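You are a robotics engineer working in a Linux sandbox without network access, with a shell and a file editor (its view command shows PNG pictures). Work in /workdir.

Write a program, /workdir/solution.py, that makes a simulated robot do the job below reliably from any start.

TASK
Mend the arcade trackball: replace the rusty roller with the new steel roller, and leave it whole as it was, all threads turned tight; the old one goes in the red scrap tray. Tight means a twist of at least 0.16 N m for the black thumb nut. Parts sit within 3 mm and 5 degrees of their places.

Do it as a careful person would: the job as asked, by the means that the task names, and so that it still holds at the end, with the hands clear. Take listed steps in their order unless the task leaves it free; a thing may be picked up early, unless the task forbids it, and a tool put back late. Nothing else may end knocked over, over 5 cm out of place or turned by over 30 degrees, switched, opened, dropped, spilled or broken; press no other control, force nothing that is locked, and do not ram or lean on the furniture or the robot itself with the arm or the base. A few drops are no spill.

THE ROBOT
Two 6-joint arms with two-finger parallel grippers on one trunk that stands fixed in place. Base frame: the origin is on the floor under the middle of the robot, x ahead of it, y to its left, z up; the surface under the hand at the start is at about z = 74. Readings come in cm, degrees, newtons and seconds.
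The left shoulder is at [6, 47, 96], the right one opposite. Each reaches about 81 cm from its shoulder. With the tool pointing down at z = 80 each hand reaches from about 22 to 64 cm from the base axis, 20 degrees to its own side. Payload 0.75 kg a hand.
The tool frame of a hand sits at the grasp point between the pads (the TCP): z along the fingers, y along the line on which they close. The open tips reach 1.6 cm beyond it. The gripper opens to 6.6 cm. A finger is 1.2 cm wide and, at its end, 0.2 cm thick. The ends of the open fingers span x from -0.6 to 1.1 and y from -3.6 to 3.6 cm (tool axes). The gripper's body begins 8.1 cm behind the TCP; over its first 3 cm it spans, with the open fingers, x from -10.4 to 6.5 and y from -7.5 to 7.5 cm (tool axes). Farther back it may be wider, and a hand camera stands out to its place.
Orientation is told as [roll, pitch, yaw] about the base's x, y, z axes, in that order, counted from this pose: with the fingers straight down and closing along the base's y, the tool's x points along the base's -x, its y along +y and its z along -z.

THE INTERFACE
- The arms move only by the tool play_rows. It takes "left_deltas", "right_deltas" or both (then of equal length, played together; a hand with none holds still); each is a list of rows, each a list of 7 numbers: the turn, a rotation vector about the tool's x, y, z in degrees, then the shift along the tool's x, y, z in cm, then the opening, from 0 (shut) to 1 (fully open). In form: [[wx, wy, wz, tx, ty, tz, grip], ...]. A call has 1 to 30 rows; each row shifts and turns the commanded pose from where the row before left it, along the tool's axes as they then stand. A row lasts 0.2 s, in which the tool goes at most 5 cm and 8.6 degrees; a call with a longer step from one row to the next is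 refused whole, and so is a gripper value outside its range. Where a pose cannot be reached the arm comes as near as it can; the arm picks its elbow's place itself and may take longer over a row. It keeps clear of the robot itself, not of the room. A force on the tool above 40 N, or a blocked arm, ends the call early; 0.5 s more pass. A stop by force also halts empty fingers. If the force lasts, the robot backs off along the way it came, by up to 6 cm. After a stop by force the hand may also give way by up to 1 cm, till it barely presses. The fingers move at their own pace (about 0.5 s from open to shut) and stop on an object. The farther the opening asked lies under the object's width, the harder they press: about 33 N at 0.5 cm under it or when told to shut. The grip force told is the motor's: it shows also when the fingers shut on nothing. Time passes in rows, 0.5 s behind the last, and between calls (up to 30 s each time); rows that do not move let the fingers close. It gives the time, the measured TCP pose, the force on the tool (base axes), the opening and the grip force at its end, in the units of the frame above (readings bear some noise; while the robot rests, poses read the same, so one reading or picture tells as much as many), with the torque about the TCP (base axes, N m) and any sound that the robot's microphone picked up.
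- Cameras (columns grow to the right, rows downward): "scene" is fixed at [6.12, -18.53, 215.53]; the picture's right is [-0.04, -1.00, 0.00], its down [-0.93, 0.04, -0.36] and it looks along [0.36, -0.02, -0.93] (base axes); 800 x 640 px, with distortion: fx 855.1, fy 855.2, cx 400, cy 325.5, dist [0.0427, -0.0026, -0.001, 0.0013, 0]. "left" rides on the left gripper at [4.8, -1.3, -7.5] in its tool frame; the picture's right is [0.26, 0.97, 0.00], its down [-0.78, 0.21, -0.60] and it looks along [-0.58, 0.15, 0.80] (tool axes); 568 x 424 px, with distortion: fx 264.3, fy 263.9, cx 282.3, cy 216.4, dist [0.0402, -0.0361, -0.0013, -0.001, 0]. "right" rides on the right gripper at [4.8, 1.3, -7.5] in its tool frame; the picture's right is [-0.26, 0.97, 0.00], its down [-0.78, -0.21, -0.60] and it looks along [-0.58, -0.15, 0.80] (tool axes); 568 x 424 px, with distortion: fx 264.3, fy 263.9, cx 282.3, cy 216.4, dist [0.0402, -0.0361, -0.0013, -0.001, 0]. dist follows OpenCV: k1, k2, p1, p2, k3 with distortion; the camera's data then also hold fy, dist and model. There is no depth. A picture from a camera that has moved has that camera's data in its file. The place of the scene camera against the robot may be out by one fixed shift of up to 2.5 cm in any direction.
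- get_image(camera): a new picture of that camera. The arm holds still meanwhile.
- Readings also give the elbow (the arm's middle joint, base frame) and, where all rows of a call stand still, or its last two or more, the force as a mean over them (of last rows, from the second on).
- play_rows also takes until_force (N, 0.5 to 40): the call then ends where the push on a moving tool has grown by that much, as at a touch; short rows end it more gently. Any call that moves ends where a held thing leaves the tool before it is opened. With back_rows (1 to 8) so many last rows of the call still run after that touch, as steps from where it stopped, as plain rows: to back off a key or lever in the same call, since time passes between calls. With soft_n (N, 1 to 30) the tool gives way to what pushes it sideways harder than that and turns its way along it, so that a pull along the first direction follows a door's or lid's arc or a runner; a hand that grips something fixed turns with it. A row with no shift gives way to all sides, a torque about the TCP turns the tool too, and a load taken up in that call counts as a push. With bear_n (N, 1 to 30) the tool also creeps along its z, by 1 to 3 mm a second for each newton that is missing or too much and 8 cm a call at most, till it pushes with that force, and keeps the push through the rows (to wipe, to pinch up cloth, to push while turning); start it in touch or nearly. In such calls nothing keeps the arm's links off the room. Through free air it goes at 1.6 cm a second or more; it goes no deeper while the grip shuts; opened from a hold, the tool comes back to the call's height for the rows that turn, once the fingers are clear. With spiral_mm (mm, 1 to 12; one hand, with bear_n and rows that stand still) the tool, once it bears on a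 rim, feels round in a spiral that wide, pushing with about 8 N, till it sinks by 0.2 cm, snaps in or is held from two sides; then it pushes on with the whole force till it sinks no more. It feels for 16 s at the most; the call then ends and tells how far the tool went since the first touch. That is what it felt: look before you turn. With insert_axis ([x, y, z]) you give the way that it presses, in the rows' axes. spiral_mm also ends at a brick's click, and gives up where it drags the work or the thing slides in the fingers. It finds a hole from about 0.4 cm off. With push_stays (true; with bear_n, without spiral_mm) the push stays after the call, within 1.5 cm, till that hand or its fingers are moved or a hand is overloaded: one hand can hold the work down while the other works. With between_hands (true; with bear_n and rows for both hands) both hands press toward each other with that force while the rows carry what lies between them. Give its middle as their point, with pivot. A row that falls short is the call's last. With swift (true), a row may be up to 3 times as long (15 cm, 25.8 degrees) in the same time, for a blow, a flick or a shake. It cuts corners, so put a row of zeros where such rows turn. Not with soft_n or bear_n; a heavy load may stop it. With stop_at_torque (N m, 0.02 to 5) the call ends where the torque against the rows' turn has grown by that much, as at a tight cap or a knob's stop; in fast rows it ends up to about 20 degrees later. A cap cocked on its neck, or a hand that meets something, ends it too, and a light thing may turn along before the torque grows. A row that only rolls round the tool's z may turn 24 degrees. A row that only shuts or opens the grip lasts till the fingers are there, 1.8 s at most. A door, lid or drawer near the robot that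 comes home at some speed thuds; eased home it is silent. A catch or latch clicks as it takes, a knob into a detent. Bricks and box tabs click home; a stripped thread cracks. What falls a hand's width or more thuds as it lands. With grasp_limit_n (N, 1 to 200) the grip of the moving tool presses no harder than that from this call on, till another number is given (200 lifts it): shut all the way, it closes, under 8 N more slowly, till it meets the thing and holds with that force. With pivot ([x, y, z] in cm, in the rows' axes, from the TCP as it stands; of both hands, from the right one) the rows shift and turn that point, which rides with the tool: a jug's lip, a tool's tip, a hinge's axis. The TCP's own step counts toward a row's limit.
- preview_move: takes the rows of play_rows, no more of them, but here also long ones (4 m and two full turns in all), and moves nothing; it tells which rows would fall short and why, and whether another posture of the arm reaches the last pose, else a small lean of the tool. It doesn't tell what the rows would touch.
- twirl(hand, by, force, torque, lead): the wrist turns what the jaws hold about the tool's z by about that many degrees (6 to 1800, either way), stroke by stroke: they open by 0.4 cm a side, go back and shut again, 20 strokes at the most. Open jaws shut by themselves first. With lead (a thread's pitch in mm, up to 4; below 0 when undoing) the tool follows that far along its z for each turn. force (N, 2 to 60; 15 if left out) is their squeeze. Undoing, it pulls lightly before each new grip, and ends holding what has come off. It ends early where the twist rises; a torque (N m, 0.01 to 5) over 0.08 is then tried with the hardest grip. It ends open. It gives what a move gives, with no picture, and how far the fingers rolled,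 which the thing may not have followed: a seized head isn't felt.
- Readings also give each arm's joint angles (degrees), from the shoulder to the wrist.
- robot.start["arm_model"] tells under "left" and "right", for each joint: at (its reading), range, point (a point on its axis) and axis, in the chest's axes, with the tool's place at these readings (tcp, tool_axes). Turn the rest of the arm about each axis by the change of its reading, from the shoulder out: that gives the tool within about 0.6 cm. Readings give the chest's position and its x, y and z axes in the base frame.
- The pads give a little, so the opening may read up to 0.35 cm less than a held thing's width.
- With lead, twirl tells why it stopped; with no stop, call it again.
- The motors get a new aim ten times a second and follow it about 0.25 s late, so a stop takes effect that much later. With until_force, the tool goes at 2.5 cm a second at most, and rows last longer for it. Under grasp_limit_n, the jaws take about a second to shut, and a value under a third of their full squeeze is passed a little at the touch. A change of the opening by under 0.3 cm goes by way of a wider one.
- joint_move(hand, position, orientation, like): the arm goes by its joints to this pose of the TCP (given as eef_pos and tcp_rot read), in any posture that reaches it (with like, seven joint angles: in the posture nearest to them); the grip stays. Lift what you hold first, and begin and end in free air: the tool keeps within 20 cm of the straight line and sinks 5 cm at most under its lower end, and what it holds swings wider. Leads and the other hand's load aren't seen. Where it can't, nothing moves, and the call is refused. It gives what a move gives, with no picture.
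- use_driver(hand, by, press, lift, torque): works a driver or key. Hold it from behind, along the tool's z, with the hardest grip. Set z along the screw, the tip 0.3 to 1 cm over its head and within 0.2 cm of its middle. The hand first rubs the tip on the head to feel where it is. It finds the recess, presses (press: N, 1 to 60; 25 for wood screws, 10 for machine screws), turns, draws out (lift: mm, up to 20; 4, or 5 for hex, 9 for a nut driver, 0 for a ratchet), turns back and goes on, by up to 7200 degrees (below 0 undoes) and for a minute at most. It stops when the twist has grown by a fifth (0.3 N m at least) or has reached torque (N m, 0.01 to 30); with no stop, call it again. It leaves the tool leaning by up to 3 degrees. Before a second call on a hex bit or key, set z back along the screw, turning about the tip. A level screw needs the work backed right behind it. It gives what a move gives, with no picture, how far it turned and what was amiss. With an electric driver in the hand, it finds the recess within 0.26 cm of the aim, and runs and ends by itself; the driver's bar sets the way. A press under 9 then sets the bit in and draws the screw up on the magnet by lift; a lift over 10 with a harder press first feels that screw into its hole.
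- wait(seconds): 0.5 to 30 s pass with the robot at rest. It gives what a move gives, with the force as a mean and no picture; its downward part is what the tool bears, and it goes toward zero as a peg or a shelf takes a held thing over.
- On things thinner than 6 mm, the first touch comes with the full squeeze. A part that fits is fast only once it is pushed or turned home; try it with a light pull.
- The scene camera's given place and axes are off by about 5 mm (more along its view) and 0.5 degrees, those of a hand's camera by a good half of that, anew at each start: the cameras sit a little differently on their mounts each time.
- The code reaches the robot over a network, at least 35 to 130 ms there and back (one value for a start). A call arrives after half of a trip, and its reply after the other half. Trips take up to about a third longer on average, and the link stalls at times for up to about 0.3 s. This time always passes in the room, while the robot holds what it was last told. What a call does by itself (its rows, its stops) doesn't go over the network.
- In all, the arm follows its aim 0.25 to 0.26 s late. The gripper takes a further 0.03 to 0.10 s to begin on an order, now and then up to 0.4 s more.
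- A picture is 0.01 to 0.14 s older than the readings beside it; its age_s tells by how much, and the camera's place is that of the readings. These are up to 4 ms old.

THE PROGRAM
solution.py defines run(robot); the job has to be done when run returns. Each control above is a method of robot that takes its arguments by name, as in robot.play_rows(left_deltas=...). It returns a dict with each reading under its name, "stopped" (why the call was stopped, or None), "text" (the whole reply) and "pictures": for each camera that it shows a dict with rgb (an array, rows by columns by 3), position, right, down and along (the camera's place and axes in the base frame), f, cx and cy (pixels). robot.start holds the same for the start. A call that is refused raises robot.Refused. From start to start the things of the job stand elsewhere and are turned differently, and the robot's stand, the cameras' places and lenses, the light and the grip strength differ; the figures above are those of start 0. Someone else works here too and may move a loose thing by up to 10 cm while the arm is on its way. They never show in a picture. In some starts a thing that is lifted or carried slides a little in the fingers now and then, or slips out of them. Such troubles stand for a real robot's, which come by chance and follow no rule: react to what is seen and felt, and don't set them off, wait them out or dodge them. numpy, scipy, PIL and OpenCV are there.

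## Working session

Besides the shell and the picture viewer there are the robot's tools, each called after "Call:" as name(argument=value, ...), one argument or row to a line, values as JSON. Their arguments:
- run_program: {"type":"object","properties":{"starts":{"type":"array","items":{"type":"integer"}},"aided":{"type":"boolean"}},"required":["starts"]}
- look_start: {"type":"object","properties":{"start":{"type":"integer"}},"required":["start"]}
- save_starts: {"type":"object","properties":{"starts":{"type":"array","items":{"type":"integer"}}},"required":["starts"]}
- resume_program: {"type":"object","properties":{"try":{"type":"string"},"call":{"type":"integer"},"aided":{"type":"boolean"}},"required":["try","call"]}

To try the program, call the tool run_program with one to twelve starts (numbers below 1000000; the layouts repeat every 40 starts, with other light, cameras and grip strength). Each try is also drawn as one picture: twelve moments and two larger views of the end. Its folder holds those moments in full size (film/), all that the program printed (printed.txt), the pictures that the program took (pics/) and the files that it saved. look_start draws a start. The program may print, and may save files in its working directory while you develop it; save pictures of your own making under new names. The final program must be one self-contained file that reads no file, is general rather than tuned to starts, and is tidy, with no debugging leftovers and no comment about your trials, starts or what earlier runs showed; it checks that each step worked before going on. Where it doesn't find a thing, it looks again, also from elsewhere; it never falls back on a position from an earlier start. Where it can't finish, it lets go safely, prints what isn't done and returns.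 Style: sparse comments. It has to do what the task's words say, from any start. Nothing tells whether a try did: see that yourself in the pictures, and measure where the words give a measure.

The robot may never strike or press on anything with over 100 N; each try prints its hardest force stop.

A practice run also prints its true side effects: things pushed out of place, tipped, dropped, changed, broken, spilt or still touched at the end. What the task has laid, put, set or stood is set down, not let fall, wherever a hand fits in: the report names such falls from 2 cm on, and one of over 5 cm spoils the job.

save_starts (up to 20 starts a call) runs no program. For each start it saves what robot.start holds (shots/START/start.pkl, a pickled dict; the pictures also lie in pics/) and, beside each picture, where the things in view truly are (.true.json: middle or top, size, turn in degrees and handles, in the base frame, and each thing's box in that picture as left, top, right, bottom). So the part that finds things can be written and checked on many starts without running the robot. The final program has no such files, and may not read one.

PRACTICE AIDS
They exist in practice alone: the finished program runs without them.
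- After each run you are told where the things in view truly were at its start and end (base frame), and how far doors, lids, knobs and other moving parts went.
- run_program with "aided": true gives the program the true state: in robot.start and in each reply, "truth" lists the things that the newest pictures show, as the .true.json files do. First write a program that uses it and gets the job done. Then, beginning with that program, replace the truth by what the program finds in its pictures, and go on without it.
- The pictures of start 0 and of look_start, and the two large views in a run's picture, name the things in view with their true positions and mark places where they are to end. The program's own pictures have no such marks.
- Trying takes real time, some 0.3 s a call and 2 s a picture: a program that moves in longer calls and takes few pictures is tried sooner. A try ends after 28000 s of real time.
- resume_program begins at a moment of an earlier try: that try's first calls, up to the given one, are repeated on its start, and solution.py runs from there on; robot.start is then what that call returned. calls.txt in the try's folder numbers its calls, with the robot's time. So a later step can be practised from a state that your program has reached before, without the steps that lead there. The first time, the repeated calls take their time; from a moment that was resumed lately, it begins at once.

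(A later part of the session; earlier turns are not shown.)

```bash
cd /workdir; cat src/c_vision.py
```

```text
# ---------------------------------------------------------------- pictures

BOARD_TINT = (-0.42, -0.27)
# Soft colour classes of a = log(R/G), b = log(G/B) and v = log brightness against the board's.
COLOURS = {
    'blue': lambda a, b, v: ramp(-a - b, 0.3, 0.5),
    'yellow': lambda a, b, v: ramp(b - a, 0.4, 0.7),
    'yellowish': lambda a, b, v: 1.5 * ramp(b, -0.2, 1) * ramp(v, -1.2, -0.6),
    'orange': lambda a, b, v: ramp(np.minimum(a, b), 0.33, 0.45),
    'red': lambda a, b, v: ramp(a - b, 0.3, 0.55),
    'cream': lambda a, b, v: ramp(-abs(a - 0.02), -0.19, -0.1) * ramp(v, -0.8, -0.4) * ramp(-b, -0.6, -0.3),
    'wood': lambda a, b, v: ramp(a + b, 0.17, 0.27) * ramp(-a - b, -0.8, -0.6) * ramp(v, -0.9, -0.6),
    'ground': lambda *tones: COLOURS['blue'](*tones) + COLOURS['wood'](*tones),
    'steel': lambda a, b, v: ramp(a + b, -0.5, -0.25) * ramp(-a - b, -0.27, -0.1) * ramp(v, -0.9, -0.5),
    'grey': lambda a, b, v: ramp(-abs(a + b + 0.07), -0.4, -0.2) * ramp(-v, -0.35, 0.45),
    'dark': lambda a, b, v: np.maximum(0.1 - v, 0),
    'black': lambda a, b, v: np.maximum(ramp(-v, 0.2, 1.1), ramp(-v, 0.05, 0.35) * (1 - COLOURS['ground'](a, b, v))),
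}
COLOURS['rust'] = COLOURS['orange']
# Metal mirrors what is around it, so any edge may be its outline.
SHINY = ['steel', 'rust', 'grey']


class View:
    """A picture with its lens; T is the camera's pose."""

    def __init__(self, picture):
        self.lens = picture
        self.rgb = np.asarray(picture['rgb'])
        axes = np.c_[picture['right'], picture['down'], picture['along']]
        self.T = frame(picture['position'], turn(turn_of(axes)))
        self.blind = np.zeros(self.rgb.shape[:2], np.uint8)
        self.smooth = cv2.GaussianBlur(self.rgb.astype(np.float32), (0, 0), 0.7)
        log = np.log(self.smooth + 8)
        a, b, v = log[..., 0] - log[..., 1], log[..., 1] - log[..., 2], log.mean(2)
        board = (a < -0.2) & (a + b < -0.3) & (b < -0.05) & (self.rgb.max(2) > 50)
        usual = [np.median(c[board]) for c in (a, b, v)] if board.sum() > 500 else (-0.38, -0.22, 4.8)
        self.tones = a - usual[0] + BOARD_TINT[0], b - usual[1] + BOARD_TINT[1], v - usual[2]
        self.classes = {}

    def colour(self, name):
        if name not in self.classes:
            self.classes[name] = (1 - self.colour(name[4:]) if name.startswith('not ')
                                  else COLOURS[name](*self.tones).astype(np.float32))
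        return self.classes[name]

    def project(self, points, camera=None):
        camera = self.T if camera is None else camera
        local = (np.asarray(points, float) - camera[:3, 3]) @ camera[:3, :3]
        depth = np.maximum(local[..., 2], 0.05)
        x, y = local[..., 0] / depth, local[..., 1] / depth
        k1, k2, p1, p2 = self.lens.get('dist', np.zeros(5))[:4]
        u, v = np.clip(x, -1.5, 1.5), np.clip(y, -1.5, 1.5)
        r2 = np.minimum(x * x + y * y, 2.2)
        radial = 1 + r2 * (k1 + k2 * r2)
        x = x * radial + 2 * p1 * u * v + p2 * (r2 + 2 * u * u)
        y = y * radial + 2 * p2 * u * v + p1 * (r2 + 2 * v * v)
        f = self.lens['f']
        return np.stack([f * x + self.lens['cx'], self.lens.get('fy', f) * y + self.lens['cy']], -1)

    def at_height(self, pixel, z):
        f = self.lens['f']
        K = np.array([[f, 0, self.lens['cx']], [0, self.lens.get('fy', f), self.lens['cy']], [0, 0, 1]])
        dist = np.array(self.lens.get('dist', np.zeros(5)), float)
        ray = self.T[:3, :3] @ np.r_[cv2.undistortPoints(np.array([[pixel]], float), K, dist).ravel(), 1]
        return self.T[:3, 3] + ray * (z - self.T[2, 3]) / ray[2]

    def pixels_per_cm(self, point):
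        return self.lens['f'] / norm(point - self.T[:3, 3], axis=-1)

    def shows(self, pixels):
        return sample(1 - self.blind, pixels) > 0

    def blobs(self, colour, least=6):
        """Centre and area of each patch of a colour, largest first."""
        _, _, stats, centres = cv2.connectedComponentsWithStats((self.colour(colour) > 0.5).astype(np.uint8))
        order = 1 + np.argsort(-stats[1:, 4])
        return [(centres[i], stats[i, 4]) for i in order if stats[i, 4] >= least]

    def outline(self, shapes, T, others=(), spacing=4.0):
        """Visible silhouette points of a part (in its frame), their picture normals and colours."""
        eye = apply(inv(T), self.T[:3, 3])
        points, normals, colours = [], [], []
        for shape in shapes:
            if shape.colour is None:
                continue
            corners = shape.vertices(eye)
            pixels = self.project(apply(T, corners))
            hull = cv2.convexHull(pixels.astype(np.float32), returnPoints=False).ravel()
            after = np.roll(hull, -1)
            sides = pixels[after] - pixels[hull]
            length = np.maximum(norm(sides, axis=1), 1e-6)
            run = np.r_[0, np.cumsum(np.minimum(length, 60 * spacing))]
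            at = np.interp(np.arange(spacing / 2, run[-1], spacing), run, np.arange(len(run)))
            side = np.minimum(at.astype(int), len(hull) - 1)
            share = (at - side)[:, None]
            points.append(corners[hull[side]] * (1 - share) + corners[after[side]] * share)
            normals.append((sides[:, ::-1] * [1, -1] / length[:, None])[side])
            colours += [shape.colour] * len(side)
        points, normals = np.vstack(points), np.vstack(normals)
        keep = self.sees(apply(T, points), [(shapes, T), *[body for body in others if body[0] is not shapes]])
        return points[keep], normals[keep], np.array(colours)[keep]

    def sees(self, points, bodies):
        keep = self.shows(self.project(points))
        rays = points - self.T[:3, 3]
        lengths = norm(rays, axis=1)
        for shapes, T in bodies:
            eye, local = apply(inv(T), self.T[:3, 3]), apply(inv(T), points)
            for shape in shapes:
                sight = T[:3, :3] @ (shape.centre - eye)
                near = keep & (sight @ sight - (rays @ sight / lengths) ** 2 < shape.half @ shape.half)
                if shape.solid and near.any():
                    keep[near] = ~shape.hides(eye, local[near])
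        return keep

    def edges(self, shapes, T, reach, others=()):
        """Matches the outline to colour edges: points, pixels found, normals and how many were sought."""
        points, normals, colours = self.outline(shapes, T, others)
        steps = np.arange(-reach - 2.5, reach + 2.6, 0.5)
        pixels = self.project(apply(T, points))
        lines = pixels[:, None] + normals[:, None] * steps[:, None]
        inside = np.zeros(lines.shape[:2])
        for colour in set(colours):
            inside[colours == colour] = sample(self.colour(colour), lines[colours == colour])
        rgb = sample(self.smooth, lines)
        slope = norm(rgb[:, 3:-7] - rgb[:, 7:-3], axis=2)
        shiny = np.isin(colours, SHINY)[:, None] * (1 - sample(self.colour('ground'), lines[:, :-10]))
        gate = ramp(np.maximum(inside[:, :-10] - inside[:, 10:], 0.2 * shiny), 0.05, 0.35) * self.shows(lines[:, 5:-5])
        steps = steps[5:-5]
        peak = (slope[:, 1:-1] >= slope[:, :-2]) & (slope[:, 1:-1] > slope[:, 2:]) & (slope[:, 1:-1] > 8)
        merit = peak * (np.sqrt(slope) * gate * np.exp(-0.5 * (steps / reach) ** 2))[:, 1:-1]
        rows, best = np.arange(len(points)), merit.argmax(1)
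        before, top, behind = (slope[rows, best + k] for k in range(3))
        offset = steps[best + 1] + 0.25 * (before - behind) / np.minimum(before - 2 * top + behind, -1e-6)
        found = merit[rows, best] > 1
        return points[found], (pixels + normals * offset[:, None])[found], normals[found], len(points)


def sample(image, pixels):
    """Values of an image at an array of pixels; zero outside it."""
    count = pixels.size // 2
    grid = np.zeros((count // 256 + 1, 256, 2), np.float32)
    grid.reshape(-1, 2)[:count] = np.clip(pixels.reshape(-1, 2), -9, 9000)
    values = cv2.remap(image, grid, None, cv2.INTER_LINEAR).reshape(-1, *image.shape[2:])
    return values[:count].reshape(pixels.shape[:-1] + image.shape[2:])


def fit_part(views, shapes, guess, freedom, others=(), reaches=(12, 8, 5, 3, 2), pivot=None):
    """Refines a part's pose on its edges. Gives the pose and the share of its outline that fits."""
    def moved(x):
        return pivot @ twist(x) @ local

    def residuals(x):
        T = moved(x)
        return np.concatenate([((view.project(apply(T, points)) - pixels) * normals).sum(1)
                               for view, (points, pixels, normals, _) in zip(views, matches)])

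    pivot = frame(guess[:3, 3]) if pivot is None else pivot
    x, local = np.zeros(6), inv(pivot) @ guess
    for reach in reaches:
        matches = [view.edges(shapes, moved(x), reach, others) for view in views]
        x = robust_fit(residuals, x, np.array(freedom, float), reach / 2)
    sought = sum(match[3] for match in matches)
    return moved(x), (np.abs(residuals(x)) < 1.2).sum() / max(sought, 20)


def colour_at(views, colour, points, others=()):
    """How much of a colour points have, as the mean over the views that see them."""
    total, count = np.full(len(points), 0.003), np.full(len(points), 0.01)
    for view in views:
        seen = view.sees(points, others)
        total[seen] += np.clip(sample(view.colour(colour), view.project(points[seen])), 0, 1)
        count += seen
    return total / count


def search(views, signs, centre, reach, level, yaws, others=(), step=0.3):
    """Scores flat poses near a centre by the colours at a thing's signs. Gives the best few, best first."""
    margin = int(max(norm(np.array(points)[:, :2], axis=1).max() for _, points in signs) / step) + 1
    size = 2 * int(reach / step) + 1
    ticks = (np.arange(size + 2 * margin) - size // 2 - margin) * step
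    grid = np.stack(np.broadcast_arrays(centre[0] + ticks[:, None], centre[1] + ticks, 0), -1)
    grid[..., 2] = level(grid)
    layers = {(colour, z): colour_at(views, colour, grid.reshape(-1, 3) + Z * z, others).reshape(grid.shape[:2])
              for colour, z in {(colour, points[0][2]) for colour, points in signs}}
    scores = np.ones((len(yaws), size, size))
    for (score, yaw), (colour, points) in itertools.product(zip(scores, yaws), signs):
        cells = np.rint(apply(flat((0, 0, 0), yaw), points)[:, :2] / step).astype(int) + margin
        score *= sum(layers[colour, points[0][2]][i:i + size, j:j + size] for i, j in cells) / len(cells)
    found, apart = [], int(2.5 / step)
    for _ in range(3):
        k, i, j = np.unravel_index(scores.argmax(), scores.shape)
        alike = np.abs(wrap(np.array(yaws) - yaws[k])) < 90
        around = alike, slice(max(i - apart, 0), i + apart), slice(max(j - apart, 0), j + apart)
        peak = np.argwhere(scores[around] >= 0.9 * scores[k, i, j])
        yaw = yaws[k] + wrap(np.array(yaws)[alike][peak[:, 0]] - yaws[k]).mean()
        point = grid[peak[:, 1] + around[1].start + margin, peak[:, 2] + around[2].start + margin].mean(0)
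        found.append((scores[k, i, j], flat(point, yaw)))
        scores[around] = 0
    return found


class Chart:
    """A map of the ground on which pictures have shown that no unknown thing stands."""
    cell, extent = 0.15, 45

    def __init__(self, ground):
        ticks = np.arange(-self.extent, self.extent, self.cell)
        self.points = np.stack(np.broadcast_arrays(ticks, ticks[:, None], 0), -1)
        self.points[..., 2] = ground(self.points) + 1
        self.bare = np.zeros(self.points.shape[:2], bool)
        self.mark(False)

    def mark(self, bare):
        self.bare[~self.bare] = bare
        inner, outer = (cv2.distanceTransform(mask.astype(np.uint8), cv2.DIST_L2, 5) for mask in (self.bare, ~self.bare))
        self.distance = (inner - outer) * self.cell

    def add_view(self, view):
        points = self.points[~self.bare]
        ground = cv2.erode((view.colour('ground') > 0.5) * (1 - view.blind), np.ones((3, 3), np.uint8))
        self.mark((sample(ground, view.project(points)) > 0) & (view.pixels_per_cm(points) > 7))

    def add_thing(self, thing):
        points = apply(inv(thing.pose), self.points[~self.bare])
        self.mark(np.any([shape.distance(points) < 0.25 for shape in thing.shapes], axis=0))

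    def room(self, points):
        return sample(self.distance, (points[..., :2] + self.extent) / self.cell)
```

```bash
cd /workdir; cat src/d_arm.py
```

```text
# ---------------------------------------------------------------- arms

JOINTS = [0, 1, 3, 4, 5, 6]
TOUCH = 7
SLACK = np.array([0.08, 1.2, 0.22, 0, 0, 0])
# Spread of the unknowns between readings and truth: joint zeros, the arm's foot, the tool.
ERROR_SPREAD = np.array([1, 1, 1, 3, 3, 3, 0.3, 0.3, 2, 3, 3, 3, 0.25, 0.25, 0.25, 0.07, 0.07, 0.12])


class Arm:
    """One arm, calibrated by its own camera and driven with its joints' friction made up for."""

    def __init__(self, robot, side):
        self.robot, self.side = robot, side
        model, start = robot.start['arm_model'][side], robot.start
        chest = frame(start['chest position'], turn(turn_of(np.array(start['chest axes']).T)))
        self.axes = np.array([unit(chest[:3, :3] @ model['axis'][j]) for j in JOINTS])
        self.points = apply(chest, np.array(model['point'])[JOINTS])
        self.zero, self.limits = np.array(model['at'])[JOINTS], np.array(model['range'])[JOINTS]
        self.tool = chest @ frame(model['tcp'], turn(turn_of(np.array(model['tool_axes']).T)))
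        shoulder, elbow, wrist = self.points[[1, 2, 4]]
        self.span = norm(elbow - shoulder) + norm(wrist - elbow)
        self.hand_length = norm(self.tool[:3, 3] - wrist)
        self.base, self.errors, self.mount = HOME, np.zeros(len(ERROR_SPREAD)), CAMERA_MOUNT[side]
        self.opening, self.load, self.hold = FULL_OPENING, None, None
        self.take(start)
        self.aim, self.goal, self.play = self.q, self.q, np.zeros(6)

    def chain(self, q):
        """Tool pose and Jacobian in the base frame."""
        T, axes, points = HOME, [], []
        for axis, point, angle in zip(self.axes, self.points, q - self.zero):
            axes.append(T[:3, :3] @ axis)
            points.append(apply(T, point))
            R = turn(axis * angle)
            T = T @ frame(point - R @ point, R)
        T = T @ self.tool
        return T, np.r_[np.transpose(axes), np.radians(np.cross(axes, T[:3, 3] - points)).T]

    def solve(self, goal, q, damping=1e-5):
        for _ in range(12):
            T, J = self.chain(q)
            step = np.linalg.solve(J.T @ J + damping * np.eye(6), J.T @ gap(goal, T))
            q = q + step * min(1, 15 / max(np.abs(step).max(), 1e-9))
            if np.abs(step).max() < 0.005:
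                break
        return q

    def pose_of(self, q, errors=None):
        errors = self.errors if errors is None else errors
        return twist(errors[6:12]) @ self.base @ self.chain(q + errors[:6])[0] @ twist(errors[12:])

    def joints_for(self, pose, q):
        goal = inv(twist(self.errors[6:12]) @ self.base) @ pose @ inv(twist(self.errors[12:]))
        return self.solve(goal, q + self.errors[:6]) - self.errors[:6]

    @property
    def pose(self):
        return self.pose_of(self.q)

    @property
    def shoulder(self):
        return apply(twist(self.errors[6:12]) @ self.base, self.points[1])

    def bearing(self, point):
        return heading(point - self.shoulder)

    def wrist(self, pose):
        return pose[..., :3, 3] - pose[..., :3, 2] * self.hand_length

    def spare_reach(self, pose):
        return self.span - norm(self.wrist(pose) - self.shoulder, axis=-1)

    def attitude(self, pose):
        """The tool's lean (a rotation vector) and its roll away from the arm's plane."""
        lean = swing(-Z, pose[:3, 2])
        return lean, wrap(heading(-turn(-lean) @ pose[:3, 0]) - self.bearing(self.wrist(pose)))

    def strain(self, poses):
        """How awkward each of an array of tool poses is; infinite if it is out of reach."""
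        spare = self.spare_reach(poses)
        lean = np.degrees(np.arccos(np.clip(-poses[..., 2, 2], -1, 1)))
        roll = np.abs(wrap(heading(-poses[..., :3, 0]) - self.bearing(self.wrist(poses))))
        strain = lean + lean ** 2 / 50 + roll / 40 + 25 * np.maximum(2.2 - spare, 0)
        return np.where((spare > 1) & (spare < self.span - 24) & (roll < 160), strain, np.inf)

    def take(self, reply):
        side = self.side
        R = Rotation.from_euler('xyz', reply[side + '_tcp_rot'], degrees=True).as_matrix() @ FINGERS_DOWN
        q = np.array(reply[side + '_joint angles'], float)[JOINTS]
        T, J = self.chain(q)
        trust = np.array([1, 1, 1, 50, 50, 50])
        miss = gap(frame(reply[side + '_eef_pos'], R), T)
        self.q = q + np.linalg.solve(J.T * trust @ J + 0.3 * np.eye(6), J.T @ (trust * miss))
        self.width, self.reply = reply[side + '_width'], reply
        self.support, self.torque = reply[side + '_contact_force'][2], reply[side + '_wrist_torque'][2]

    def slack(self, q):
        """Half the range over which each joint's aim can move while friction holds the joint."""
        slack = SLACK.copy()
        slack[1] *= np.interp(norm((self.wrist(self.chain(q)[0]) - self.points[1])[:2]), (20, 60), (0.6, 1))
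        return slack

    def drive(self, path, rest=1, touching=False, **options):
        """Takes the joints through a list of angles."""
        aimed, rows = self.chain(self.aim)[0], []
        grip = float(np.clip(self.opening / FULL_OPENING, 0, 1))
        if not np.all(np.abs(np.diff([self.goal, *path], axis=0)) < 30):
            raise Stuck(f'the {self.side} arm has no smooth way to its goal')
        for goal in path:
            slack = self.slack(goal)
            play = np.clip(self.play + 12 * (goal - self.goal), -slack, slack)
            self.aim, self.goal, self.play = self.aim + goal - self.goal + play - self.play, goal, play
            step = inv(aimed) @ self.chain(self.aim)[0]
            aimed, spin, shift = aimed @ step, turn_of(step[:3, :3]), step[:3, 3]
            parts = int(max(norm(spin) / 8.5, norm(shift) / 4.9)) + 1
            rows += [[*(spin / parts).tolist(), *(turn(-spin * k / parts) @ shift / parts).tolist(), grip]
                     for k in range(parts)]
        rows += [[0.0] * 6 + [grip]] * rest
        for first in range(0, len(rows), 30):
            self.take(self.robot.play_rows(**{self.side + '_deltas': rows[first:first + 30]}, **options))
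            if self.reply['stopped'] or 'out of reach' in self.reply['text']:
                self.aim, self.goal, self.play = self.q, self.q, np.zeros(6)
                self.check_load()
                raise Mishap(f"the {self.side} arm stopped short: {self.reply['stopped'] or 'out of reach'}")
            self.check_load()
        if not touching:
            slack = self.slack(self.goal)
            self.play = np.clip(self.play + 3 * (self.q - self.goal) * (np.abs(self.play) < slack), -slack, slack)
            self.goal = self.q

    def check_load(self):
        thing = self.load
        if thing:
            thing.pose = self.pose @ self.hold
            if self.width < thing.width - 0.6 or 'left the tool' in str(self.reply['stopped']):
                self.load = None
                raise Mishap(f'the {thing.name} slipped out of the fingers')

    def fine_joints_for(self, pose, q):
        """Like joints_for, but the sticky shoulder stays and the hand tips a little about its jaws instead."""
        def miss(q):
            off = inv(pose) @ self.pose_of(q)
            return np.r_[turn_of(off[:3, :3]) * [0.04, 0.015, 0.04], apply(off, PINCH) - PINCH]

        free = np.delete(np.eye(6), 1, axis=0)
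        for _ in range(3):
            now = miss(q)
            J = np.transpose([miss(q + e) - now for e in free * 0.01]) / 0.01
            q = q - np.linalg.lstsq(J, now, rcond=None)[0] @ free
        return q

    def follow(self, poses, fine=False, **options):
        path = [self.goal]
        for pose in poses:
            path.append((self.fine_joints_for if fine else self.joints_for)(pose, path[-1]))
        return self.drive(path[1:], **options)

    def line(self, start, goal, pace=2.5):
        """Poses on the way to a goal, turning the wrist the way round that its joint allows."""
        (lean0, roll0), (lean1, roll1) = self.attitude(start), self.attitude(goal)
        yaw0 = self.bearing(self.wrist(start)) + roll0
        yaw1 = yaw0 + roll1 - roll0 + wrap(self.bearing(self.wrist(goal)) - self.bearing(self.wrist(start)))
        way = goal[:3, 3] - start[:3, 3]
        count = int(max(norm(way) / pace, np.hypot(yaw1 - yaw0, norm(lean1 - lean0)) / 7)) + 1
        poses = []
        for share in np.arange(1, count + 1) / count:
            R = turn(lean0 + (lean1 - lean0) * share) @ hand_axes(yaw0 + (yaw1 - yaw0) * share)
            pose = frame(start[:3, 3] + way * share, R)
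            inward = unit((self.shoulder - self.wrist(pose)) * [1, 1, 0])
            poses.append(frame(inward * max(0.0, 0.5 - self.spare_reach(pose))) @ pose)
        return poses

    def move(self, *goals, pace=2.5, **options):
        poses = [self.pose_of(self.goal)]
        for goal in goals:
            poses += self.line(poses[-1], goal, pace)
        return self.follow(poses[1:], **options)

    def settle(self, goal, within=0.06, tries=8, fine=False):
        """Creeps to a nearby goal, unless something bears the hand."""
        for _ in range(tries):
            near = norm((apply(goal, PINCH) - apply(self.pose, PINCH)) * [1, 1, 0.5]) < within
            aligned = fine or norm(gap(goal, self.pose)[:3]) < 1.2 + 4 * within
            if near and aligned or self.support > TOUCH:
                break
            q = self.joints_for(goal, self.q)
            if fine or abs(q - self.q)[1] < 0.9:
                q = self.q + 0.7 * (self.fine_joints_for(goal, self.q) - self.q)
            # The controller ignores tiny steps unless a wiggle of the wrist goes with them.
            self.drive([q + [0, 0, 0, 0, 0, 1.5], q])

    def go(self, goal, within, pace, tries=8):
        self.move(goal, pace=pace)
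        self.settle(goal, within, tries)

    def grip(self, opening, **options):
        self.opening = opening
        self.drive([], rest=3, touching=True, **options)
        return self.width

    def look(self):
        self.drive([], rest=2, touching=True)
        view = View(self.robot.get_image(camera=self.side)['pictures'][self.side])
        view.q, view.width = self.q, self.width
        return self.place_camera(view)

    def place_camera(self, view):
        view.T = self.pose_of(view.q) @ self.mount
        view.blind[:] = 0
        for corners, side in itertools.product((FINGER, KNUCKLE), (-1, 1)):
            pixels = view.project((corners + Y * view.width / 2) * [1, side, 1], self.mount)
            cv2.fillConvexPoly(view.blind, cv2.convexHull(np.clip(pixels, -9999, 9999).astype(np.int32)), 1)
        view.blind = cv2.dilate(view.blind, np.ones((7, 7), np.uint8))
        return view

    def viewpoint(self, point, distance, yaw, pitch=0.0):
        """A pose from which the camera has a point just ahead of the fingertips, leaning if it must."""
        local = self.mount[:3, 3] + unit(np.array([2.2, 0, 1.6]) - self.mount[:3, 3]) * distance
        outward = np.cross(unit((point - self.shoulder) * [1, 1, 0]), Z)
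        for lean in range(0, 60, 2):
            pose = hand_at(point, turn(outward * lean) @ hand_axes(yaw, pitch), local)
            if self.spare_reach(pose) > 1.5:
                break
        return pose

    def fit_mount(self, views):
        """Finds how the camera sits on the hand from the outline of the open fingers."""
        nominal, view = CAMERA_MOUNT[self.side], views[0]
        light = np.mean([np.log(np.minimum(v.smooth.max(2), 150) + 25) for v in views], axis=0)
        points, ahead, sides = [], [], []
        for side in (-1, 1):
            for a, b, shares in ((ROOT_BACK, TIP_BACK, np.linspace(0.15, 0.95, 24)),
                                 (TIP_BACK, TIP_FRONT, np.linspace(0.25, 0.75, 6)),
                                 (TIP_OUTER, ROOT_OUTER, np.linspace(0.06, 0.6, 16))):
                for share in shares:
                    points.append((a + (b - a) * share + Y * view.width / 2) * [1, side, 1])
                    ahead.append(points[-1] + (b - a) * [0.01, 0.01 * side, 0.01])
                    sides.append([side, -side])
        x = np.zeros(6)
        for reach in (24, 16, 10, 6, 4, 3):
            pixels = view.project(points, nominal @ twist(x))
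            along = view.project(ahead, nominal @ twist(x)) - pixels
            normals = along[:, ::-1] * sides / norm(along, axis=1)[:, None]
            steps = np.arange(-reach - 1, reach + 1.1, 0.25)
            profile = sample(light, pixels[:, None] + normals[:, None] * steps[:, None])
            found = pixels + normals * steps[4:-4][(profile[:, 8:] - profile[:, :-8]).argmax(1)][:, None]
            x = robust_fit(lambda x: 2 * ((view.project(points, nominal @ twist(x)) - found) * normals).sum(1),
                           x, np.array([0.3, 0.3, 0.3, 0.25, 0.25, 0.4]), reach / 1.5)
        self.mount = nominal @ twist(x)

    def fit_to_marks(self, marks):
        """Fits the arm's errors to (view, point, pixel) sightings."""
        def residuals(errors):
            return np.concatenate([view.project(point, self.pose_of(view.q, errors) @ self.mount) - pixel
                                   for view, point, pixel in marks]) * 4

        for scale in (400, 60, 16):
            self.errors = robust_fit(residuals, self.errors, ERROR_SPREAD * max(1, scale / 16), scale)

    def fit_to_edges(self, views, things, board):
        """Fits the arm's errors and the board's place to the edges seen. Gives the share of them that fits."""
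        def bodies(x):
            return [(thing.shapes, thing.pose) for thing in things] + [(board.shapes, board.pose @ flat((*x[-2:], 0), x[-3]))]

        def residuals(x):
            cameras, poses = [self.pose_of(view.q, x[:-3]) @ self.mount for view in views], bodies(x)
            return np.concatenate([((views[v].project(apply(poses[b][1], points), cameras[v]) - pixels) * normals).sum(1)
                                   for v, b, (points, pixels, normals, _) in matches])

        x = np.r_[self.errors, 0, 0, 0]
        for reach in (10, 7, 5, 3, 2):
            matches = [(v, b, self.place_camera(view).edges(shapes, T, reach, bodies(x)))
                       for v, view in enumerate(views) for b, (shapes, T) in enumerate(bodies(x))]
            x = robust_fit(residuals, x, np.r_[ERROR_SPREAD / 2, 0.5, 0.5, 0.5], reach / 2, steps=2)
            self.errors = x[:-3]
        share = (np.abs(residuals(x)) < 1.5).sum() / max(sum(match[2][3] for match in matches), 1)
        board.pose = bodies(x)[-1][1]
        for view in views:
            self.place_camera(view)
        return share
```

```bash
cd /workdir; cat src/e_bench.py
```

```text
# ---------------------------------------------------------------- the bench

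CLUTTER_HEIGHT = 2.2
PARKED_AHEAD = 20
TOO_AWKWARD = 130
GOOD_FIT = 0.42


class Bench:
    """Knows where things are, and moves them about without touching others."""

    def __init__(self, robot):
        self.robot = robot
        self.right, self.left = self.arms = Arm(robot, 'right'), Arm(robot, 'left')
        self.board, self.tray, self.ring, self.housing = Board(), Tray(), Ring(), Housing()
        self.cover, self.ball, self.nut = Cover(), Ball(), Nut()
        self.old, self.new = Roller('rusty roller', 'rust'), Roller('new roller', 'steel')
        self.sound = Roller('sound roller', 'steel')
        self.things = [self.tray, self.ring, self.housing, self.cover, self.ball, self.nut, self.old, self.new, self.sound]
        self.assembly = [self.housing]
        self.working = self.scene_camera = self.chart = None

    @property
    def held(self):
        return self.working and self.working.load

    def bodies(self, *without):
        return [(thing.shapes, thing.pose) for thing in self.things if thing.pose is not None and thing not in without]

    def ground(self, points):
        inside = (np.abs(apply(inv(self.board.pose), points)[..., :2]) < self.board.shapes[0].half[:2]).all(-1)
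        return np.where(inside, 0, -self.board.thickness)

    def level(self, points, *without):
        """Height of the ground under points, or of the deck of a thing that stands there."""
        level = self.ground(points)
        for thing in self.things:
            if thing.deck is not None and thing.pose is not None and thing not in without:
                outer = thing.shapes[0]
                over = (np.abs(apply(inv(thing.pose), points) - outer.centre) < outer.half)[..., :2].all(-1)
                level = np.where(over, np.maximum(level, thing.pose[2, 3] + thing.deck), level)
        return level

    def note(self, thing, pose):
        """Records where a thing is; assembled parts shift together."""
        shift = pose @ inv(thing.pose)
        for other in self.assembly if thing in self.assembly and thing.deck is not None else [thing]:
            other.pose = shift @ other.pose

    def mount(self, thing, host, seat):
        thing.pose = host.pose @ seat
        self.assembly.append(thing)

    def unmount(self, thing):
        self.assembly = [part for part in self.assembly if part is not thing]

    def nearest(self, point):
        return min(self.arms, key=lambda arm: (arm.load is None, norm(point - arm.shoulder)))

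    # ---- getting to know the place

    def scene(self, earlier=None, ahead=PARKED_AHEAD):
        """A view from the fixed camera; an earlier picture fills in what the dark arms hide."""
        for arm in self.arms:
            if not arm.load:
                self.park(arm, ahead)
        picture = dict(self.robot.get_image(camera='scene')['pictures']['scene'])
        if earlier:
            hidden = 0.85 * np.max(earlier['rgb'], axis=2) > np.max(picture['rgb'], axis=2)
            picture['rgb'] = np.where(hidden[..., None], earlier['rgb'], picture['rgb'])
        view = View(picture)
        if self.scene_camera is not None:
            view.T = self.scene_camera
        return view

    def find_trackball(self):
        """Gives a view that shows the closed trackball, and its cover's pose in the robot's base frame."""
        picture, table = self.robot.start['pictures']['scene'], lambda _: TABLE_HEIGHT + Board.thickness
        for ahead, enough in ((PARKED_AHEAD, 0.6), (36, 0.5), (50, GOOD_FIT)):
            view = self.scene(picture, ahead)
            score, pose = search([view], TRACKBALL_SIGNS, (45, 0), 45, table, range(0, 360, 6), step=0.4)[0]
            pose, share = fit_part([view], Cover.shapes, pose @ Housing.cover_seat, SLIDING, reaches=(8, 5, 3, 2))
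            if score > 0.1 and share > enough:
                return view, pose
            picture = view.lens
        raise Stuck('the trackball was not found')

    def survey(self):
        scene, pose = self.find_trackball()
        self.right.base = self.left.base = Housing.cover_seat @ inv(pose)
        self.scene_camera = scene.T = self.right.base @ scene.T
        self.housing.pose = HOME
        self.mount(self.ball, self.housing, Housing.ball_seat)
        self.mount(self.cover, self.housing, Housing.cover_seat)
        self.mount(self.nut, self.cover, Cover.nut_seat)
        pose = search([scene], Board.signs, (0, 0), 30, lambda _: 0, Board.yaws, step=0.5)[0][1]
        self.board.pose = fit_part([scene], Board.shapes, pose, SLIDING, self.bodies(), (8, 5, 3, 2))[0]
        self.park(self.left)
        views = [*self.calibrate(self.right, [((3, -14, 0), 27, 50, 0), ((8, -24, 0), 27, -20, -15),
                                              ((-8, -12, 0), 26, -20, -10)]),
                 *self.calibrate(self.left, [((5, 14, 0), 25, -40, 0), ((3, 28, 0), 27, 20, -15),
                                             ((-8, 12, 0), 24, 20, -10)])]
        self.chart = Chart(self.ground)
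        self.chart.add_thing(self.housing)
        for view in views:
            self.chart.add_view(view)
        for thing in (self.tray, self.ring, self.new):
            self.find(thing, [pose for _, pose in self.spot(thing, [scene, *views], (0, 0), 42)])

    def calibrate(self, arm, surroundings):
        """Looks at the closed trackball from many sides to learn how the arm's readings are off."""
        top, mirror = np.array([0, 0, 6.8]), 1 if arm is self.right else -1
        stations = [(top, distance, roll * mirror, pitch) for distance, roll, pitch in
                    ((24, -20, 0), (20, 45, 0), (19, -75, 0), (16, -130, 0), (16, -20, 15), (16, 120, -5))]
        views, marks = [], []
        for point, distance, roll, pitch in stations + surroundings:
            view = self.look_at(arm, np.array(point, float), distance, roll, pitch)
            views.append(view)
            arm.fit_mount(views)
            if len(views) <= 3:
                marks += self.sight_trackball(arm.place_camera(view), top)
                arm.fit_to_marks(marks)
            if len(views) == 3:
                arm.fit_to_edges(views, self.assembly, self.board)
        if arm.fit_to_edges(views, self.assembly, self.board) < 0.5:
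            raise Stuck(f'the pictures of the {arm.side} hand do not agree with its readings')
        return views

    def sight_trackball(self, view, top):
        expected, scale = view.project(top), view.pixels_per_cm(top)
        area = np.pi * (2.3 * scale) ** 2
        balls = [c for c, a in view.blobs('yellow') if 0.3 * area < a < 2.5 * area and norm(c - expected) < 130]
        marks = [(view, top, pixel) for pixel in balls[:1]]
        for bar in Cover.bars * len(marks):
            point = apply(self.cover.pose, bar.centre)
            near = view.project(point) + balls[0] - expected
            marks += [(view, point, c) for c, _ in view.blobs('orange', area / 10) if norm(c - near) < 2.5 * scale][:1]
        return marks

    # ---- finding things

    def spot(self, thing, views, centre, reach):
        """Places where a thing seems to lie, with their scores."""
        found = search(views, thing.signs, centre, reach, lambda points: self.level(points, thing), thing.yaws,
                       self.bodies(thing))
        return [(score, pose @ thing.resting) for score, pose in found if score > 0.08]

    def fit(self, thing, views, guess, freedom):
        fits = [fit_part(views, thing.shapes, guess, freedom, self.bodies(), reaches)
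                for reaches in ((14, 8, 5, 3, 2), (4, 3, 2))]
        return max(fits, key=lambda fit: fit[1])

    def track(self, thing, views):
        """Corrects a thing's pose by a little. Tells whether it was seen there."""
        pose, share = self.fit(thing, views, thing.pose, SLIDING)
        if share > GOOD_FIT:
            self.note(thing, pose)
        return share > GOOD_FIT

    def inspect(self, thing, guess):
        """Looks for a thing from three sides near a guessed pose. Gives the views if it is found."""
        for _ in range(2):
            point, arm = guess[:3, 3], self.nearest(guess[:3, 3])
            distance = 13 + thing.shapes[0].half.max()
            views = [self.look_at(arm, point, distance, roll) for roll in (70, 0, -70)]
            for view in views:
                self.chart.add_view(view)
            fits = [(score, *self.fit(thing, views, pose, SLIDING if thing in self.assembly else thing.freedom))
                    for score, pose in [(0.7, guess), *self.spot(thing, views, point, 12)]]
            _, guess, share = max(fits, key=lambda fit: fit[0] * fit[2] ** 2)
            if share < GOOD_FIT:
                break
            if norm(guess[:3, 3] - point) < 3:
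                thing.pose = guess if thing.pose is None else thing.pose
                self.note(thing, guess)
                self.chart.add_thing(thing)
                return views
        return None

    def find(self, thing, guesses=None):
        """Gets a thing's exact pose, searching ever more widely if it is not where it should be."""
        def leads():
            yield from [thing.pose] if guesses is None else guesses
            centre = (HOME if thing.pose is None else thing.pose)[:3, 3] * [1, 1, 0]
            for spread in (9, 25):
                views = [self.scene()]
                for point in (centre + [x * 8, y * spread, 0] for y in (1, 0, -1) for x in (-1, 1)):
                    views.append(self.look_at(self.nearest(point), point, 26, 0, -10))
                yield from (pose for _, pose in self.spot(thing, views, centre, 2 * spread))

        for guess in leads():
            views = self.inspect(thing, guess)
            if views:
                return views
        raise Stuck(f'the {thing.name} was not found')

    # ---- moving about

    def room(self, points, *without):
        """Distance of points from the nearest known thing."""
        flat_points = points.reshape(-1, 3)
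        room = np.full(len(flat_points), 9.0)
        for shapes, T in self.bodies(*without):
            local = apply(inv(T), flat_points)
            near = np.flatnonzero((np.abs(local - shapes[0].centre) < shapes[0].half.max() + 4).all(1))
            for shape in shapes:
                if shape.solid:
                    room[near] = np.minimum(room[near], shape.distance(local[near]))
        return room.reshape(points.shape[:-1])

    def is_free(self, arm, poses, margin=1.2):
        points = hand_points(max(arm.width, arm.opening))
        if arm.load:
            points = np.r_[points, apply(arm.hold, arm.load.surface())]
        points = apply_each(poses, points)
        return min(self.room(points, arm.load).min(), points[..., 2].min() - CLUTTER_HEIGHT) > margin

    def park(self, arm, ahead=PARKED_AHEAD):
        goal = frame(arm.shoulder + arm.base[:3, :3] @ [ahead, -0.15 * arm.points[1][1], 7], arm.base[:3, :3] @ hand_axes(0))
        if arm is self.working:
            self.travel(arm, goal)
            self.working = None
        else:
            arm.move(goal)

    def travel(self, arm, goal):
        """Goes up just high enough to pass over everything, across, and down to the goal."""
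        if self.working not in (None, arm):
            self.park(self.working)
        self.working, start = arm, arm.pose
        for level in np.arange(min(start[2, 3], goal[2, 3]), 32, 0.7):
            up, over = (raised(pose, max(level - pose[2, 3], 0)) for pose in (start, goal))
            if self.is_free(arm, [up, *arm.line(up, over, 1.0)]):
                break
        arm.move(up, over, goal, pace=1.2 if arm.load else 2.5)

    def look_at(self, arm, point, distance=16, roll=0, pitch=0):
        arm.opening = 0 if arm.load else FULL_OPENING
        for farther in range(20):
            pose = arm.viewpoint(point, distance + farther, arm.bearing(point) + roll, pitch)
            if self.is_free(arm, pose, 1.5):
                break
        self.travel(arm, pose)
        return arm.look()

    # ---- choosing how to hold things and where to put them

    def costs(self, arm, thing, tools):
        """How awkward and how cramped each of an array of tool poses is."""
        costs = arm.strain(tools)
        possible = costs < TOO_AWKWARD
        points = apply_each(tools[possible], hand_points(thing.opening))
        height = points[..., 2] - self.ground(points)
        room = np.min([self.room(points, thing), height + 0.15,
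                       np.maximum(self.chart.room(points), height - CLUTTER_HEIGHT)], axis=0)
        costs[possible] += 150 * np.maximum(0.35 - room.min(-1, initial=9), 0)
        return costs

    def stance(self, arm, thing, pose, hold):
        """The best tool pose that has a thing, held in this way, at a pose."""
        tools = pose @ thing.spins @ inv(hold)
        costs = self.costs(arm, thing, tools)
        if costs.min() > TOO_AWKWARD + 20:
            raise Mishap(f'the {arm.side} hand cannot get at the {thing.name} there')
        return tools[costs.argmin()]

    def grasp_costs(self, thing, pose):
        """The cost of each arm (rows) holding a thing at a pose by each of its grasps (columns)."""
        grasps, penalties = (np.array(column, float) for column in zip(*thing.grasps))
        tools = pose @ thing.spins[:, None] @ grasps
        return np.array([self.costs(arm, thing, tools).min(0) for arm in self.arms]) + penalties / 2

    def choose(self, thing, *costs):
        """The arm and the hold that suit all these grasp costs best."""
        total = np.where(np.max(costs, axis=0) < TOO_AWKWARD, sum(costs), np.inf)
        if np.isinf(total.min()):
            raise Stuck(f'neither hand can take the {thing.name} where it has to go')
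        arm, grasp = np.unravel_index(total.argmin(), total.shape)
        return self.arms[arm], inv(thing.grasps[grasp][0])

    def free_spot(self, thing, near, yaw, arms):
        """A resting pose close to a point, in easy reach of the arms, with room for fingers all round."""
        spots = np.array(list(itertools.product(range(-40, 41), range(-40, 41), [0.0])))
        spots[:, 2] = self.ground(spots)
        outline = apply(flat((0, 0, 0), yaw), thing.surface(2)) * [1, 1, 0] + Z * 0.5
        reach = np.array([norm((spots - arm.shoulder)[:, :2], axis=1) for arm in arms])
        off_board = (spots[:, 2] < 0) * 3 * norm(outline, axis=1).max()
        costs = norm(spots - near, axis=1) + 5 * np.maximum(np.abs(reach - 43) - 13, 0).max(0) + off_board
        for spot in spots[np.argsort(costs)]:
            if self.chart.room(spot + outline).min() > 2 and self.room(spot + outline, thing).min() > 3.5 \
                    and (self.level(spot + outline + 1.5 * np.sign(outline), thing) == spot[2]).all():
                return flat(spot, yaw) @ thing.resting
        raise Stuck(f'there is no free place for the {thing.name}')

    # ---- handling

    def reach_for(self, arm, thing, hold, guide=None):
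        """Brings the open fingers round a thing, checking on the way where it (or its guide) is."""
        guide = guide or thing
        grasp = inv(thing.pose) @ self.stance(arm, thing, thing.pose, hold)
        arm.opening = FULL_OPENING
        self.travel(arm, thing.pose @ grasp @ frame(Z * -5))
        for depth in (-1.8, 0):
            if not self.track(guide, [arm.look()]):
                raise Mishap(f'the {guide.name} is not where it was')
            arm.grip(thing.opening)
            arm.go(thing.pose @ grasp @ frame(Z * depth), 0.08, pace=0.4 - depth / 4)
        return grasp

    def pick(self, arm, thing, hold):
        self.reach_for(arm, thing, hold)
        if abs(arm.grip(0, grasp_limit_n=FULL_GRIP) - thing.width) > 0.3:
            raise Mishap(f'the fingers missed the {thing.name}')
        arm.load, arm.hold = thing, inv(arm.pose) @ thing.pose
        arm.move(raised(arm.pose, 1.5), pace=0.4)

    def check_hold(self, arm, view):
        """Sees how the load really sits in the fingers."""
        thing, pivot = arm.load, arm.pose @ frame(PINCH)
        fits = []
        for angle, slide in itertools.product((0, -15, 15, -35, 35), (0, 0.5)):
            guess = pivot @ twist([0, angle, 0, 0, 0, slide]) @ inv(pivot) @ arm.pose @ arm.hold
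            fits.append(fit_part([view], thing.shapes, guess, PINCHED, self.bodies(), pivot=pivot))
        pose, share = max(fits, key=lambda fit: fit[1] + 0.15 * (fit is fits[0]))
        if share > GOOD_FIT:
            thing.pose, arm.hold = pose, inv(arm.pose) @ pose

    def hover(self, arm, host, seat, height):
        """Brings the load exactly over a seat. Gives the tool pose that would have it seated."""
        thing = arm.load
        self.travel(arm, raised(self.stance(arm, thing, host.pose @ seat, arm.hold), height + 2))
        for _ in range(2):
            view = arm.look()
            self.check_hold(arm, view)
            if host is not self.board and len(view.outline(host.shapes, host.pose, self.bodies())[0]) > 40:
                if not self.track(host, [view]):
                    raise Mishap(f'the {host.name} is not where it was')
            tool = self.stance(arm, thing, host.pose @ seat, arm.hold)
            arm.go(raised(tool, height), 0.05, pace=0.6)
        return tool

    def release(self, arm, opening):
        arm.load = None
        arm.grip(max(opening, arm.width))
        arm.move(arm.pose @ frame(Z * -3.5), pace=0.7)

    def place(self, arm, host, seat):
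        thing = arm.load
        tool = self.hover(arm, host, seat, 1.4)
        arm.go(raised(tool, 0.08), 0.11, pace=0.25, tries=3)
        self.release(arm, thing.opening)
        thing.pose = host.pose @ seat

    def persist(self, attempt, *things):
        """Repeats an attempt until it succeeds; after a mishap it backs away and finds the things anew."""
        upset = False
        for _ in range(TRIES):
            try:
                if upset and self.working and not self.held:
                    self.release(self.working, self.working.width + 0.8)
                for thing in things * upset:
                    if thing not in (self.held, self.board):
                        self.find(thing)
                upset = False
                if attempt():
                    return
            except Mishap as mishap:
                print(f'Trying again, because {mishap}.')
                upset = True
        raise Stuck(f'{TRIES} tries with the {things[-1].name} failed')

    def route(self, thing, host, seat):
        """Arm, hold, host and seat for a thing's next move: straight there, or first to where it can be taken anew."""
        goal = host.pose @ seat
        here, there = self.grasp_costs(thing, thing.pose), self.grasp_costs(thing, goal)
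        if isinstance(thing, Roller) and (here + there).min() > here.min() + there.min() + 35:
            middle = (self.right.shoulder + self.left.shoulder) / 2 + self.right.base[:3, :3] @ X * 35
            goal = self.free_spot(thing, middle * [1, 1, 0], heading(goal[:3, 0]), self.arms)
            host, seat, there = self.board, inv(self.board.pose) @ goal, self.grasp_costs(thing, goal)
        return (*self.choose(thing, here, there), host, seat)

    def bring(self, thing, host, seat, within):
        """Moves a thing onto a seat of a host, until it is seen to sit there."""
        def attempt():
            target = host, seat
            if not self.held:
                arm, hold, *target = self.route(thing, host, seat)
                self.pick(arm, thing, hold)
            self.place(self.working, *target)
            views = self.find(thing)
            if target[0] is not self.board:
                self.track(host, views)
            return thing.distance_from(host.pose @ seat) < within

        self.unmount(thing)
        self.persist(attempt, host, thing)

    def set_aside(self, thing):
        point = thing.pose[:3, 3] * [1, 1, 0]
        spot = self.free_spot(thing, point, heading(thing.pose[:3, 0]), [self.nearest(point)])
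        self.bring(thing, self.board, inv(self.board.pose) @ spot, 2.5)
```

```bash
cd /workdir; cat src/f_job.py
```

```text
# ---------------------------------------------------------------- the job

THREAD_PITCH, THREAD_TURNS = 0.1, 5.7
GENTLE_GRIP = 15
TIGHT = 0.3


class Swivel:
    """A hand that swings to and fro about the nut's axis; `middle` is its pose at angle zero in the nut's frame."""

    def __init__(self, arm, nut, middle):
        self.arm, self.nut, self.middle, self.angle = arm, nut, middle, 0
        lean = norm(swing(-Z, middle[:3, 2]))
        self.limit = np.interp(lean, (0, 4, 10, 20), (70, 50, 38, 27))

    def pose(self, angle, height=0.0):
        return self.nut.pose @ flat(Z * height, angle) @ self.middle

    def to(self, angle, height=0.0, touching=True):
        angles = np.linspace(self.angle, angle, int(abs(angle - self.angle) / 7) + 2)[1:]
        self.arm.follow([self.pose(between, height) for between in angles], fine=True, touching=touching)
        self.angle = angle

    def regrip(self, angle, force):
        self.arm.grip(Nut.opening)
        self.to(angle, touching=False)
        self.arm.settle(self.pose(angle), 0.1, tries=4, fine=True)
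        if abs(self.arm.grip(0, grasp_limit_n=force) - Nut.width) > 0.3:
            raise Mishap('the fingers missed the thumb nut')
        self.arm.hold = inv(self.arm.pose) @ self.nut.pose


class Job(Bench):
    """Takes the trackball apart, swaps the roller and puts it together again."""
    turns = 0.0
    empty_seat = None

    def on_stud(self, turns):
        return raised(self.cover.pose @ Cover.nut_seat, np.clip(turns, 0, THREAD_TURNS) * THREAD_PITCH)

    def nut_is_on(self):
        if self.nut.distance_from(self.on_stud(self.turns)) > 0.5:
            self.unmount(self.nut)
        return self.nut in self.assembly

    def nut_hold(self, *poses):
        poses = raised(self.on_stud(0), 1), *poses
        return self.choose(self.nut, *[self.grasp_costs(self.nut, pose) for pose in poses])

    def reach_nut(self):
        self.nut.pose = self.on_stud(self.turns)
        arm, hold = self.nut_hold()
        return Swivel(arm, self.nut, self.reach_for(arm, self.nut, hold, self.cover))

    def strokes(self, way):
        """Turns the nut about once round, up (1) or down (-1) its thread, pausing after each stroke."""
        hand = self.reach_nut()
        for _ in range(int(np.ceil(170 / hand.limit))):
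            hand.regrip(-way * hand.limit, FULL_GRIP if way > 0 and self.turns < 0.2 else GENTLE_GRIP)
            self.turns += way * hand.limit / 180
            self.nut.pose = self.on_stud(self.turns)
            hand.to(way * hand.limit)
            yield hand
        self.release(hand.arm, Nut.opening)

    def comes_free(self, arm):
        """Pulls lightly on the held nut and watches whether the cover stays behind."""
        def over_cover():
            return apply(inv(self.fit(self.cover, [arm.look()], self.cover.pose, TUMBLING)[0]) @ arm.pose, PINCH)[2]

        arm.grip(0, grasp_limit_n=FULL_GRIP)
        before, start, joints = over_cover(), arm.pose, arm.goal
        for lift in np.arange(0.3, 1.8, 0.15):
            arm.follow([raised(start, lift)], fine=True, touching=True)
            if (arm.pose - start)[2, 3] > 0.4:
                break
        if over_cover() - before > 0.25:
            self.unmount(self.nut)
            arm.load = self.nut
        else:
            arm.drive([joints], touching=True)
        return arm.load is self.nut

    def loosen_nut(self):
        while self.nut_is_on():
            if self.turns > 2 * THREAD_TURNS:
                raise Stuck('the thumb nut does not come off')
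            for hand in self.strokes(1):
                if self.turns > THREAD_TURNS and self.comes_free(hand.arm):
                    break
        return True

    def start_nut(self, offset):
        """Presses the nut on the stud and turns it. Tells whether the thread has taken."""
        if not self.held:
            arm, hold = self.nut_hold(self.nut.pose)
            self.pick(arm, self.nut, hold)
        arm = self.working
        tool = self.hover(arm, self.cover, frame(offset + Z * THREAD_TURNS * THREAD_PITCH) @ Cover.nut_seat, 1)
        loose = Nut()
        loose.pose = tool @ arm.hold
        hand = Swivel(arm, loose, inv(arm.hold))
        hand.angle = min(hand.limit, 45)
        arm.go(hand.pose(hand.angle, 0.4), 0.04, pace=0.4)
        for height in (0.1, -0.2, -0.5):
            hand.to(hand.angle, height)
        hand.to(-hand.angle, -0.5)
        arm.load = None
        if self.comes_free(arm):
            return False
        self.release(arm, Nut.opening)
        self.turns = THREAD_TURNS - 0.2
        self.mount(self.nut, self.cover, inv(self.cover.pose) @ self.on_stud(self.turns))
        return True

    def tighten_nut(self):
        """Runs the nut down with a grip that slips before it is tight, then tightens it in small steps."""
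        while self.turns > 0.3:
            for hand in self.strokes(-1):
                if hand.arm.torque > TIGHT / 2 and self.turns < 1:
                    self.turns = 0
        firm = 0
        for _ in range(25):
            hand = self.reach_nut()
            hand.regrip(min(hand.limit, 30), FULL_GRIP)
            while hand.arm.torque < TIGHT and hand.angle > -hand.limit:
                hand.to(hand.angle - 4)
            firm = firm + 1 if hand.arm.torque >= TIGHT else 0
            self.release(hand.arm, Nut.opening)
            if firm == 2:
                return True
        raise Stuck('the thumb nut does not come tight')

    def unscrew_nut(self):
        self.persist(self.loosen_nut, self.cover, self.nut)
        self.set_aside(self.nut)

    def screw_nut(self):
        offsets = itertools.cycle([np.zeros(3)] * 2 + circle(0.15, 0, 4) + circle(0.25, 0, 6))
        self.persist(lambda: (self.nut_is_on() or any(self.start_nut(next(offsets)) for _ in range(3)))
                     and self.tighten_nut(), self.cover, self.nut)

    def rest_ball(self):
        if norm((self.new.pose - self.ring.pose)[:2, 3]) < 9:
            self.set_aside(self.new)
        self.bring(self.ball, self.ring, Ring.seat, 0.5)

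    def scrap_roller(self):
        views = self.find(self.housing)
        body = np.linspace(-X, X, 9) * 1.5
        rust = [colour_at(views, 'rust', apply(self.housing.pose @ seat, body)).mean() for seat in Housing.roller_seats]
        if max(rust) < 0.3:
            raise Stuck('neither roller looks rusty')
        self.empty_seat = Housing.roller_seats[np.argmax(rust)]
        self.mount(self.sound, self.housing, Housing.roller_seats[np.argmin(rust)])
        self.mount(self.old, self.housing, self.empty_seat)
        yaw = heading((inv(self.tray.pose) @ self.old.pose)[:3, 0])
        self.bring(self.old, self.tray, flat(Z * Tray.deck, yaw) @ Roller.resting, 3)

    def install(self, thing, seat):
        self.find(self.housing)
        self.bring(thing, self.housing, seat, 0.25)
        self.mount(thing, self.housing, seat)

    def steps(self):
        return [('find the parts', self.survey),
                ('take off the thumb nut', self.unscrew_nut),
                ('take off the cover', lambda: self.set_aside(self.cover)),
                ('take out the ball', self.rest_ball),
                ('put the rusty roller in the scrap tray', self.scrap_roller),
                ('seat the new roller', lambda: self.install(self.new, self.empty_seat)),
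                ('seat the ball', lambda: self.install(self.ball, Housing.ball_seat)),
                ('seat the cover', lambda: self.install(self.cover, Housing.cover_seat)),
                ('screw the thumb nut tight', self.screw_nut)]

    def clear_hands(self):
        arm = self.working
        if arm and arm.load:
            self.set_aside(arm.load)
        elif arm and arm.opening < FULL_OPENING:
            self.release(arm, arm.width + 0.8)
        if self.working:
            self.park(self.working)


def run(robot):
    job = Job(robot)
    steps = job.steps()
    try:
        while steps:
            steps[0][1]()
            print('Done:', steps.pop(0)[0])
    except (Stuck, robot.Refused) as trouble:
        print(f'Stopped, because {trouble}. Not done:', '; '.join(name for name, _ in steps))
    try:
        job.clear_hands()
    except (Stuck, robot.Refused) as trouble:
        print(f'The hands could not be drawn back, because {trouble}.')
```

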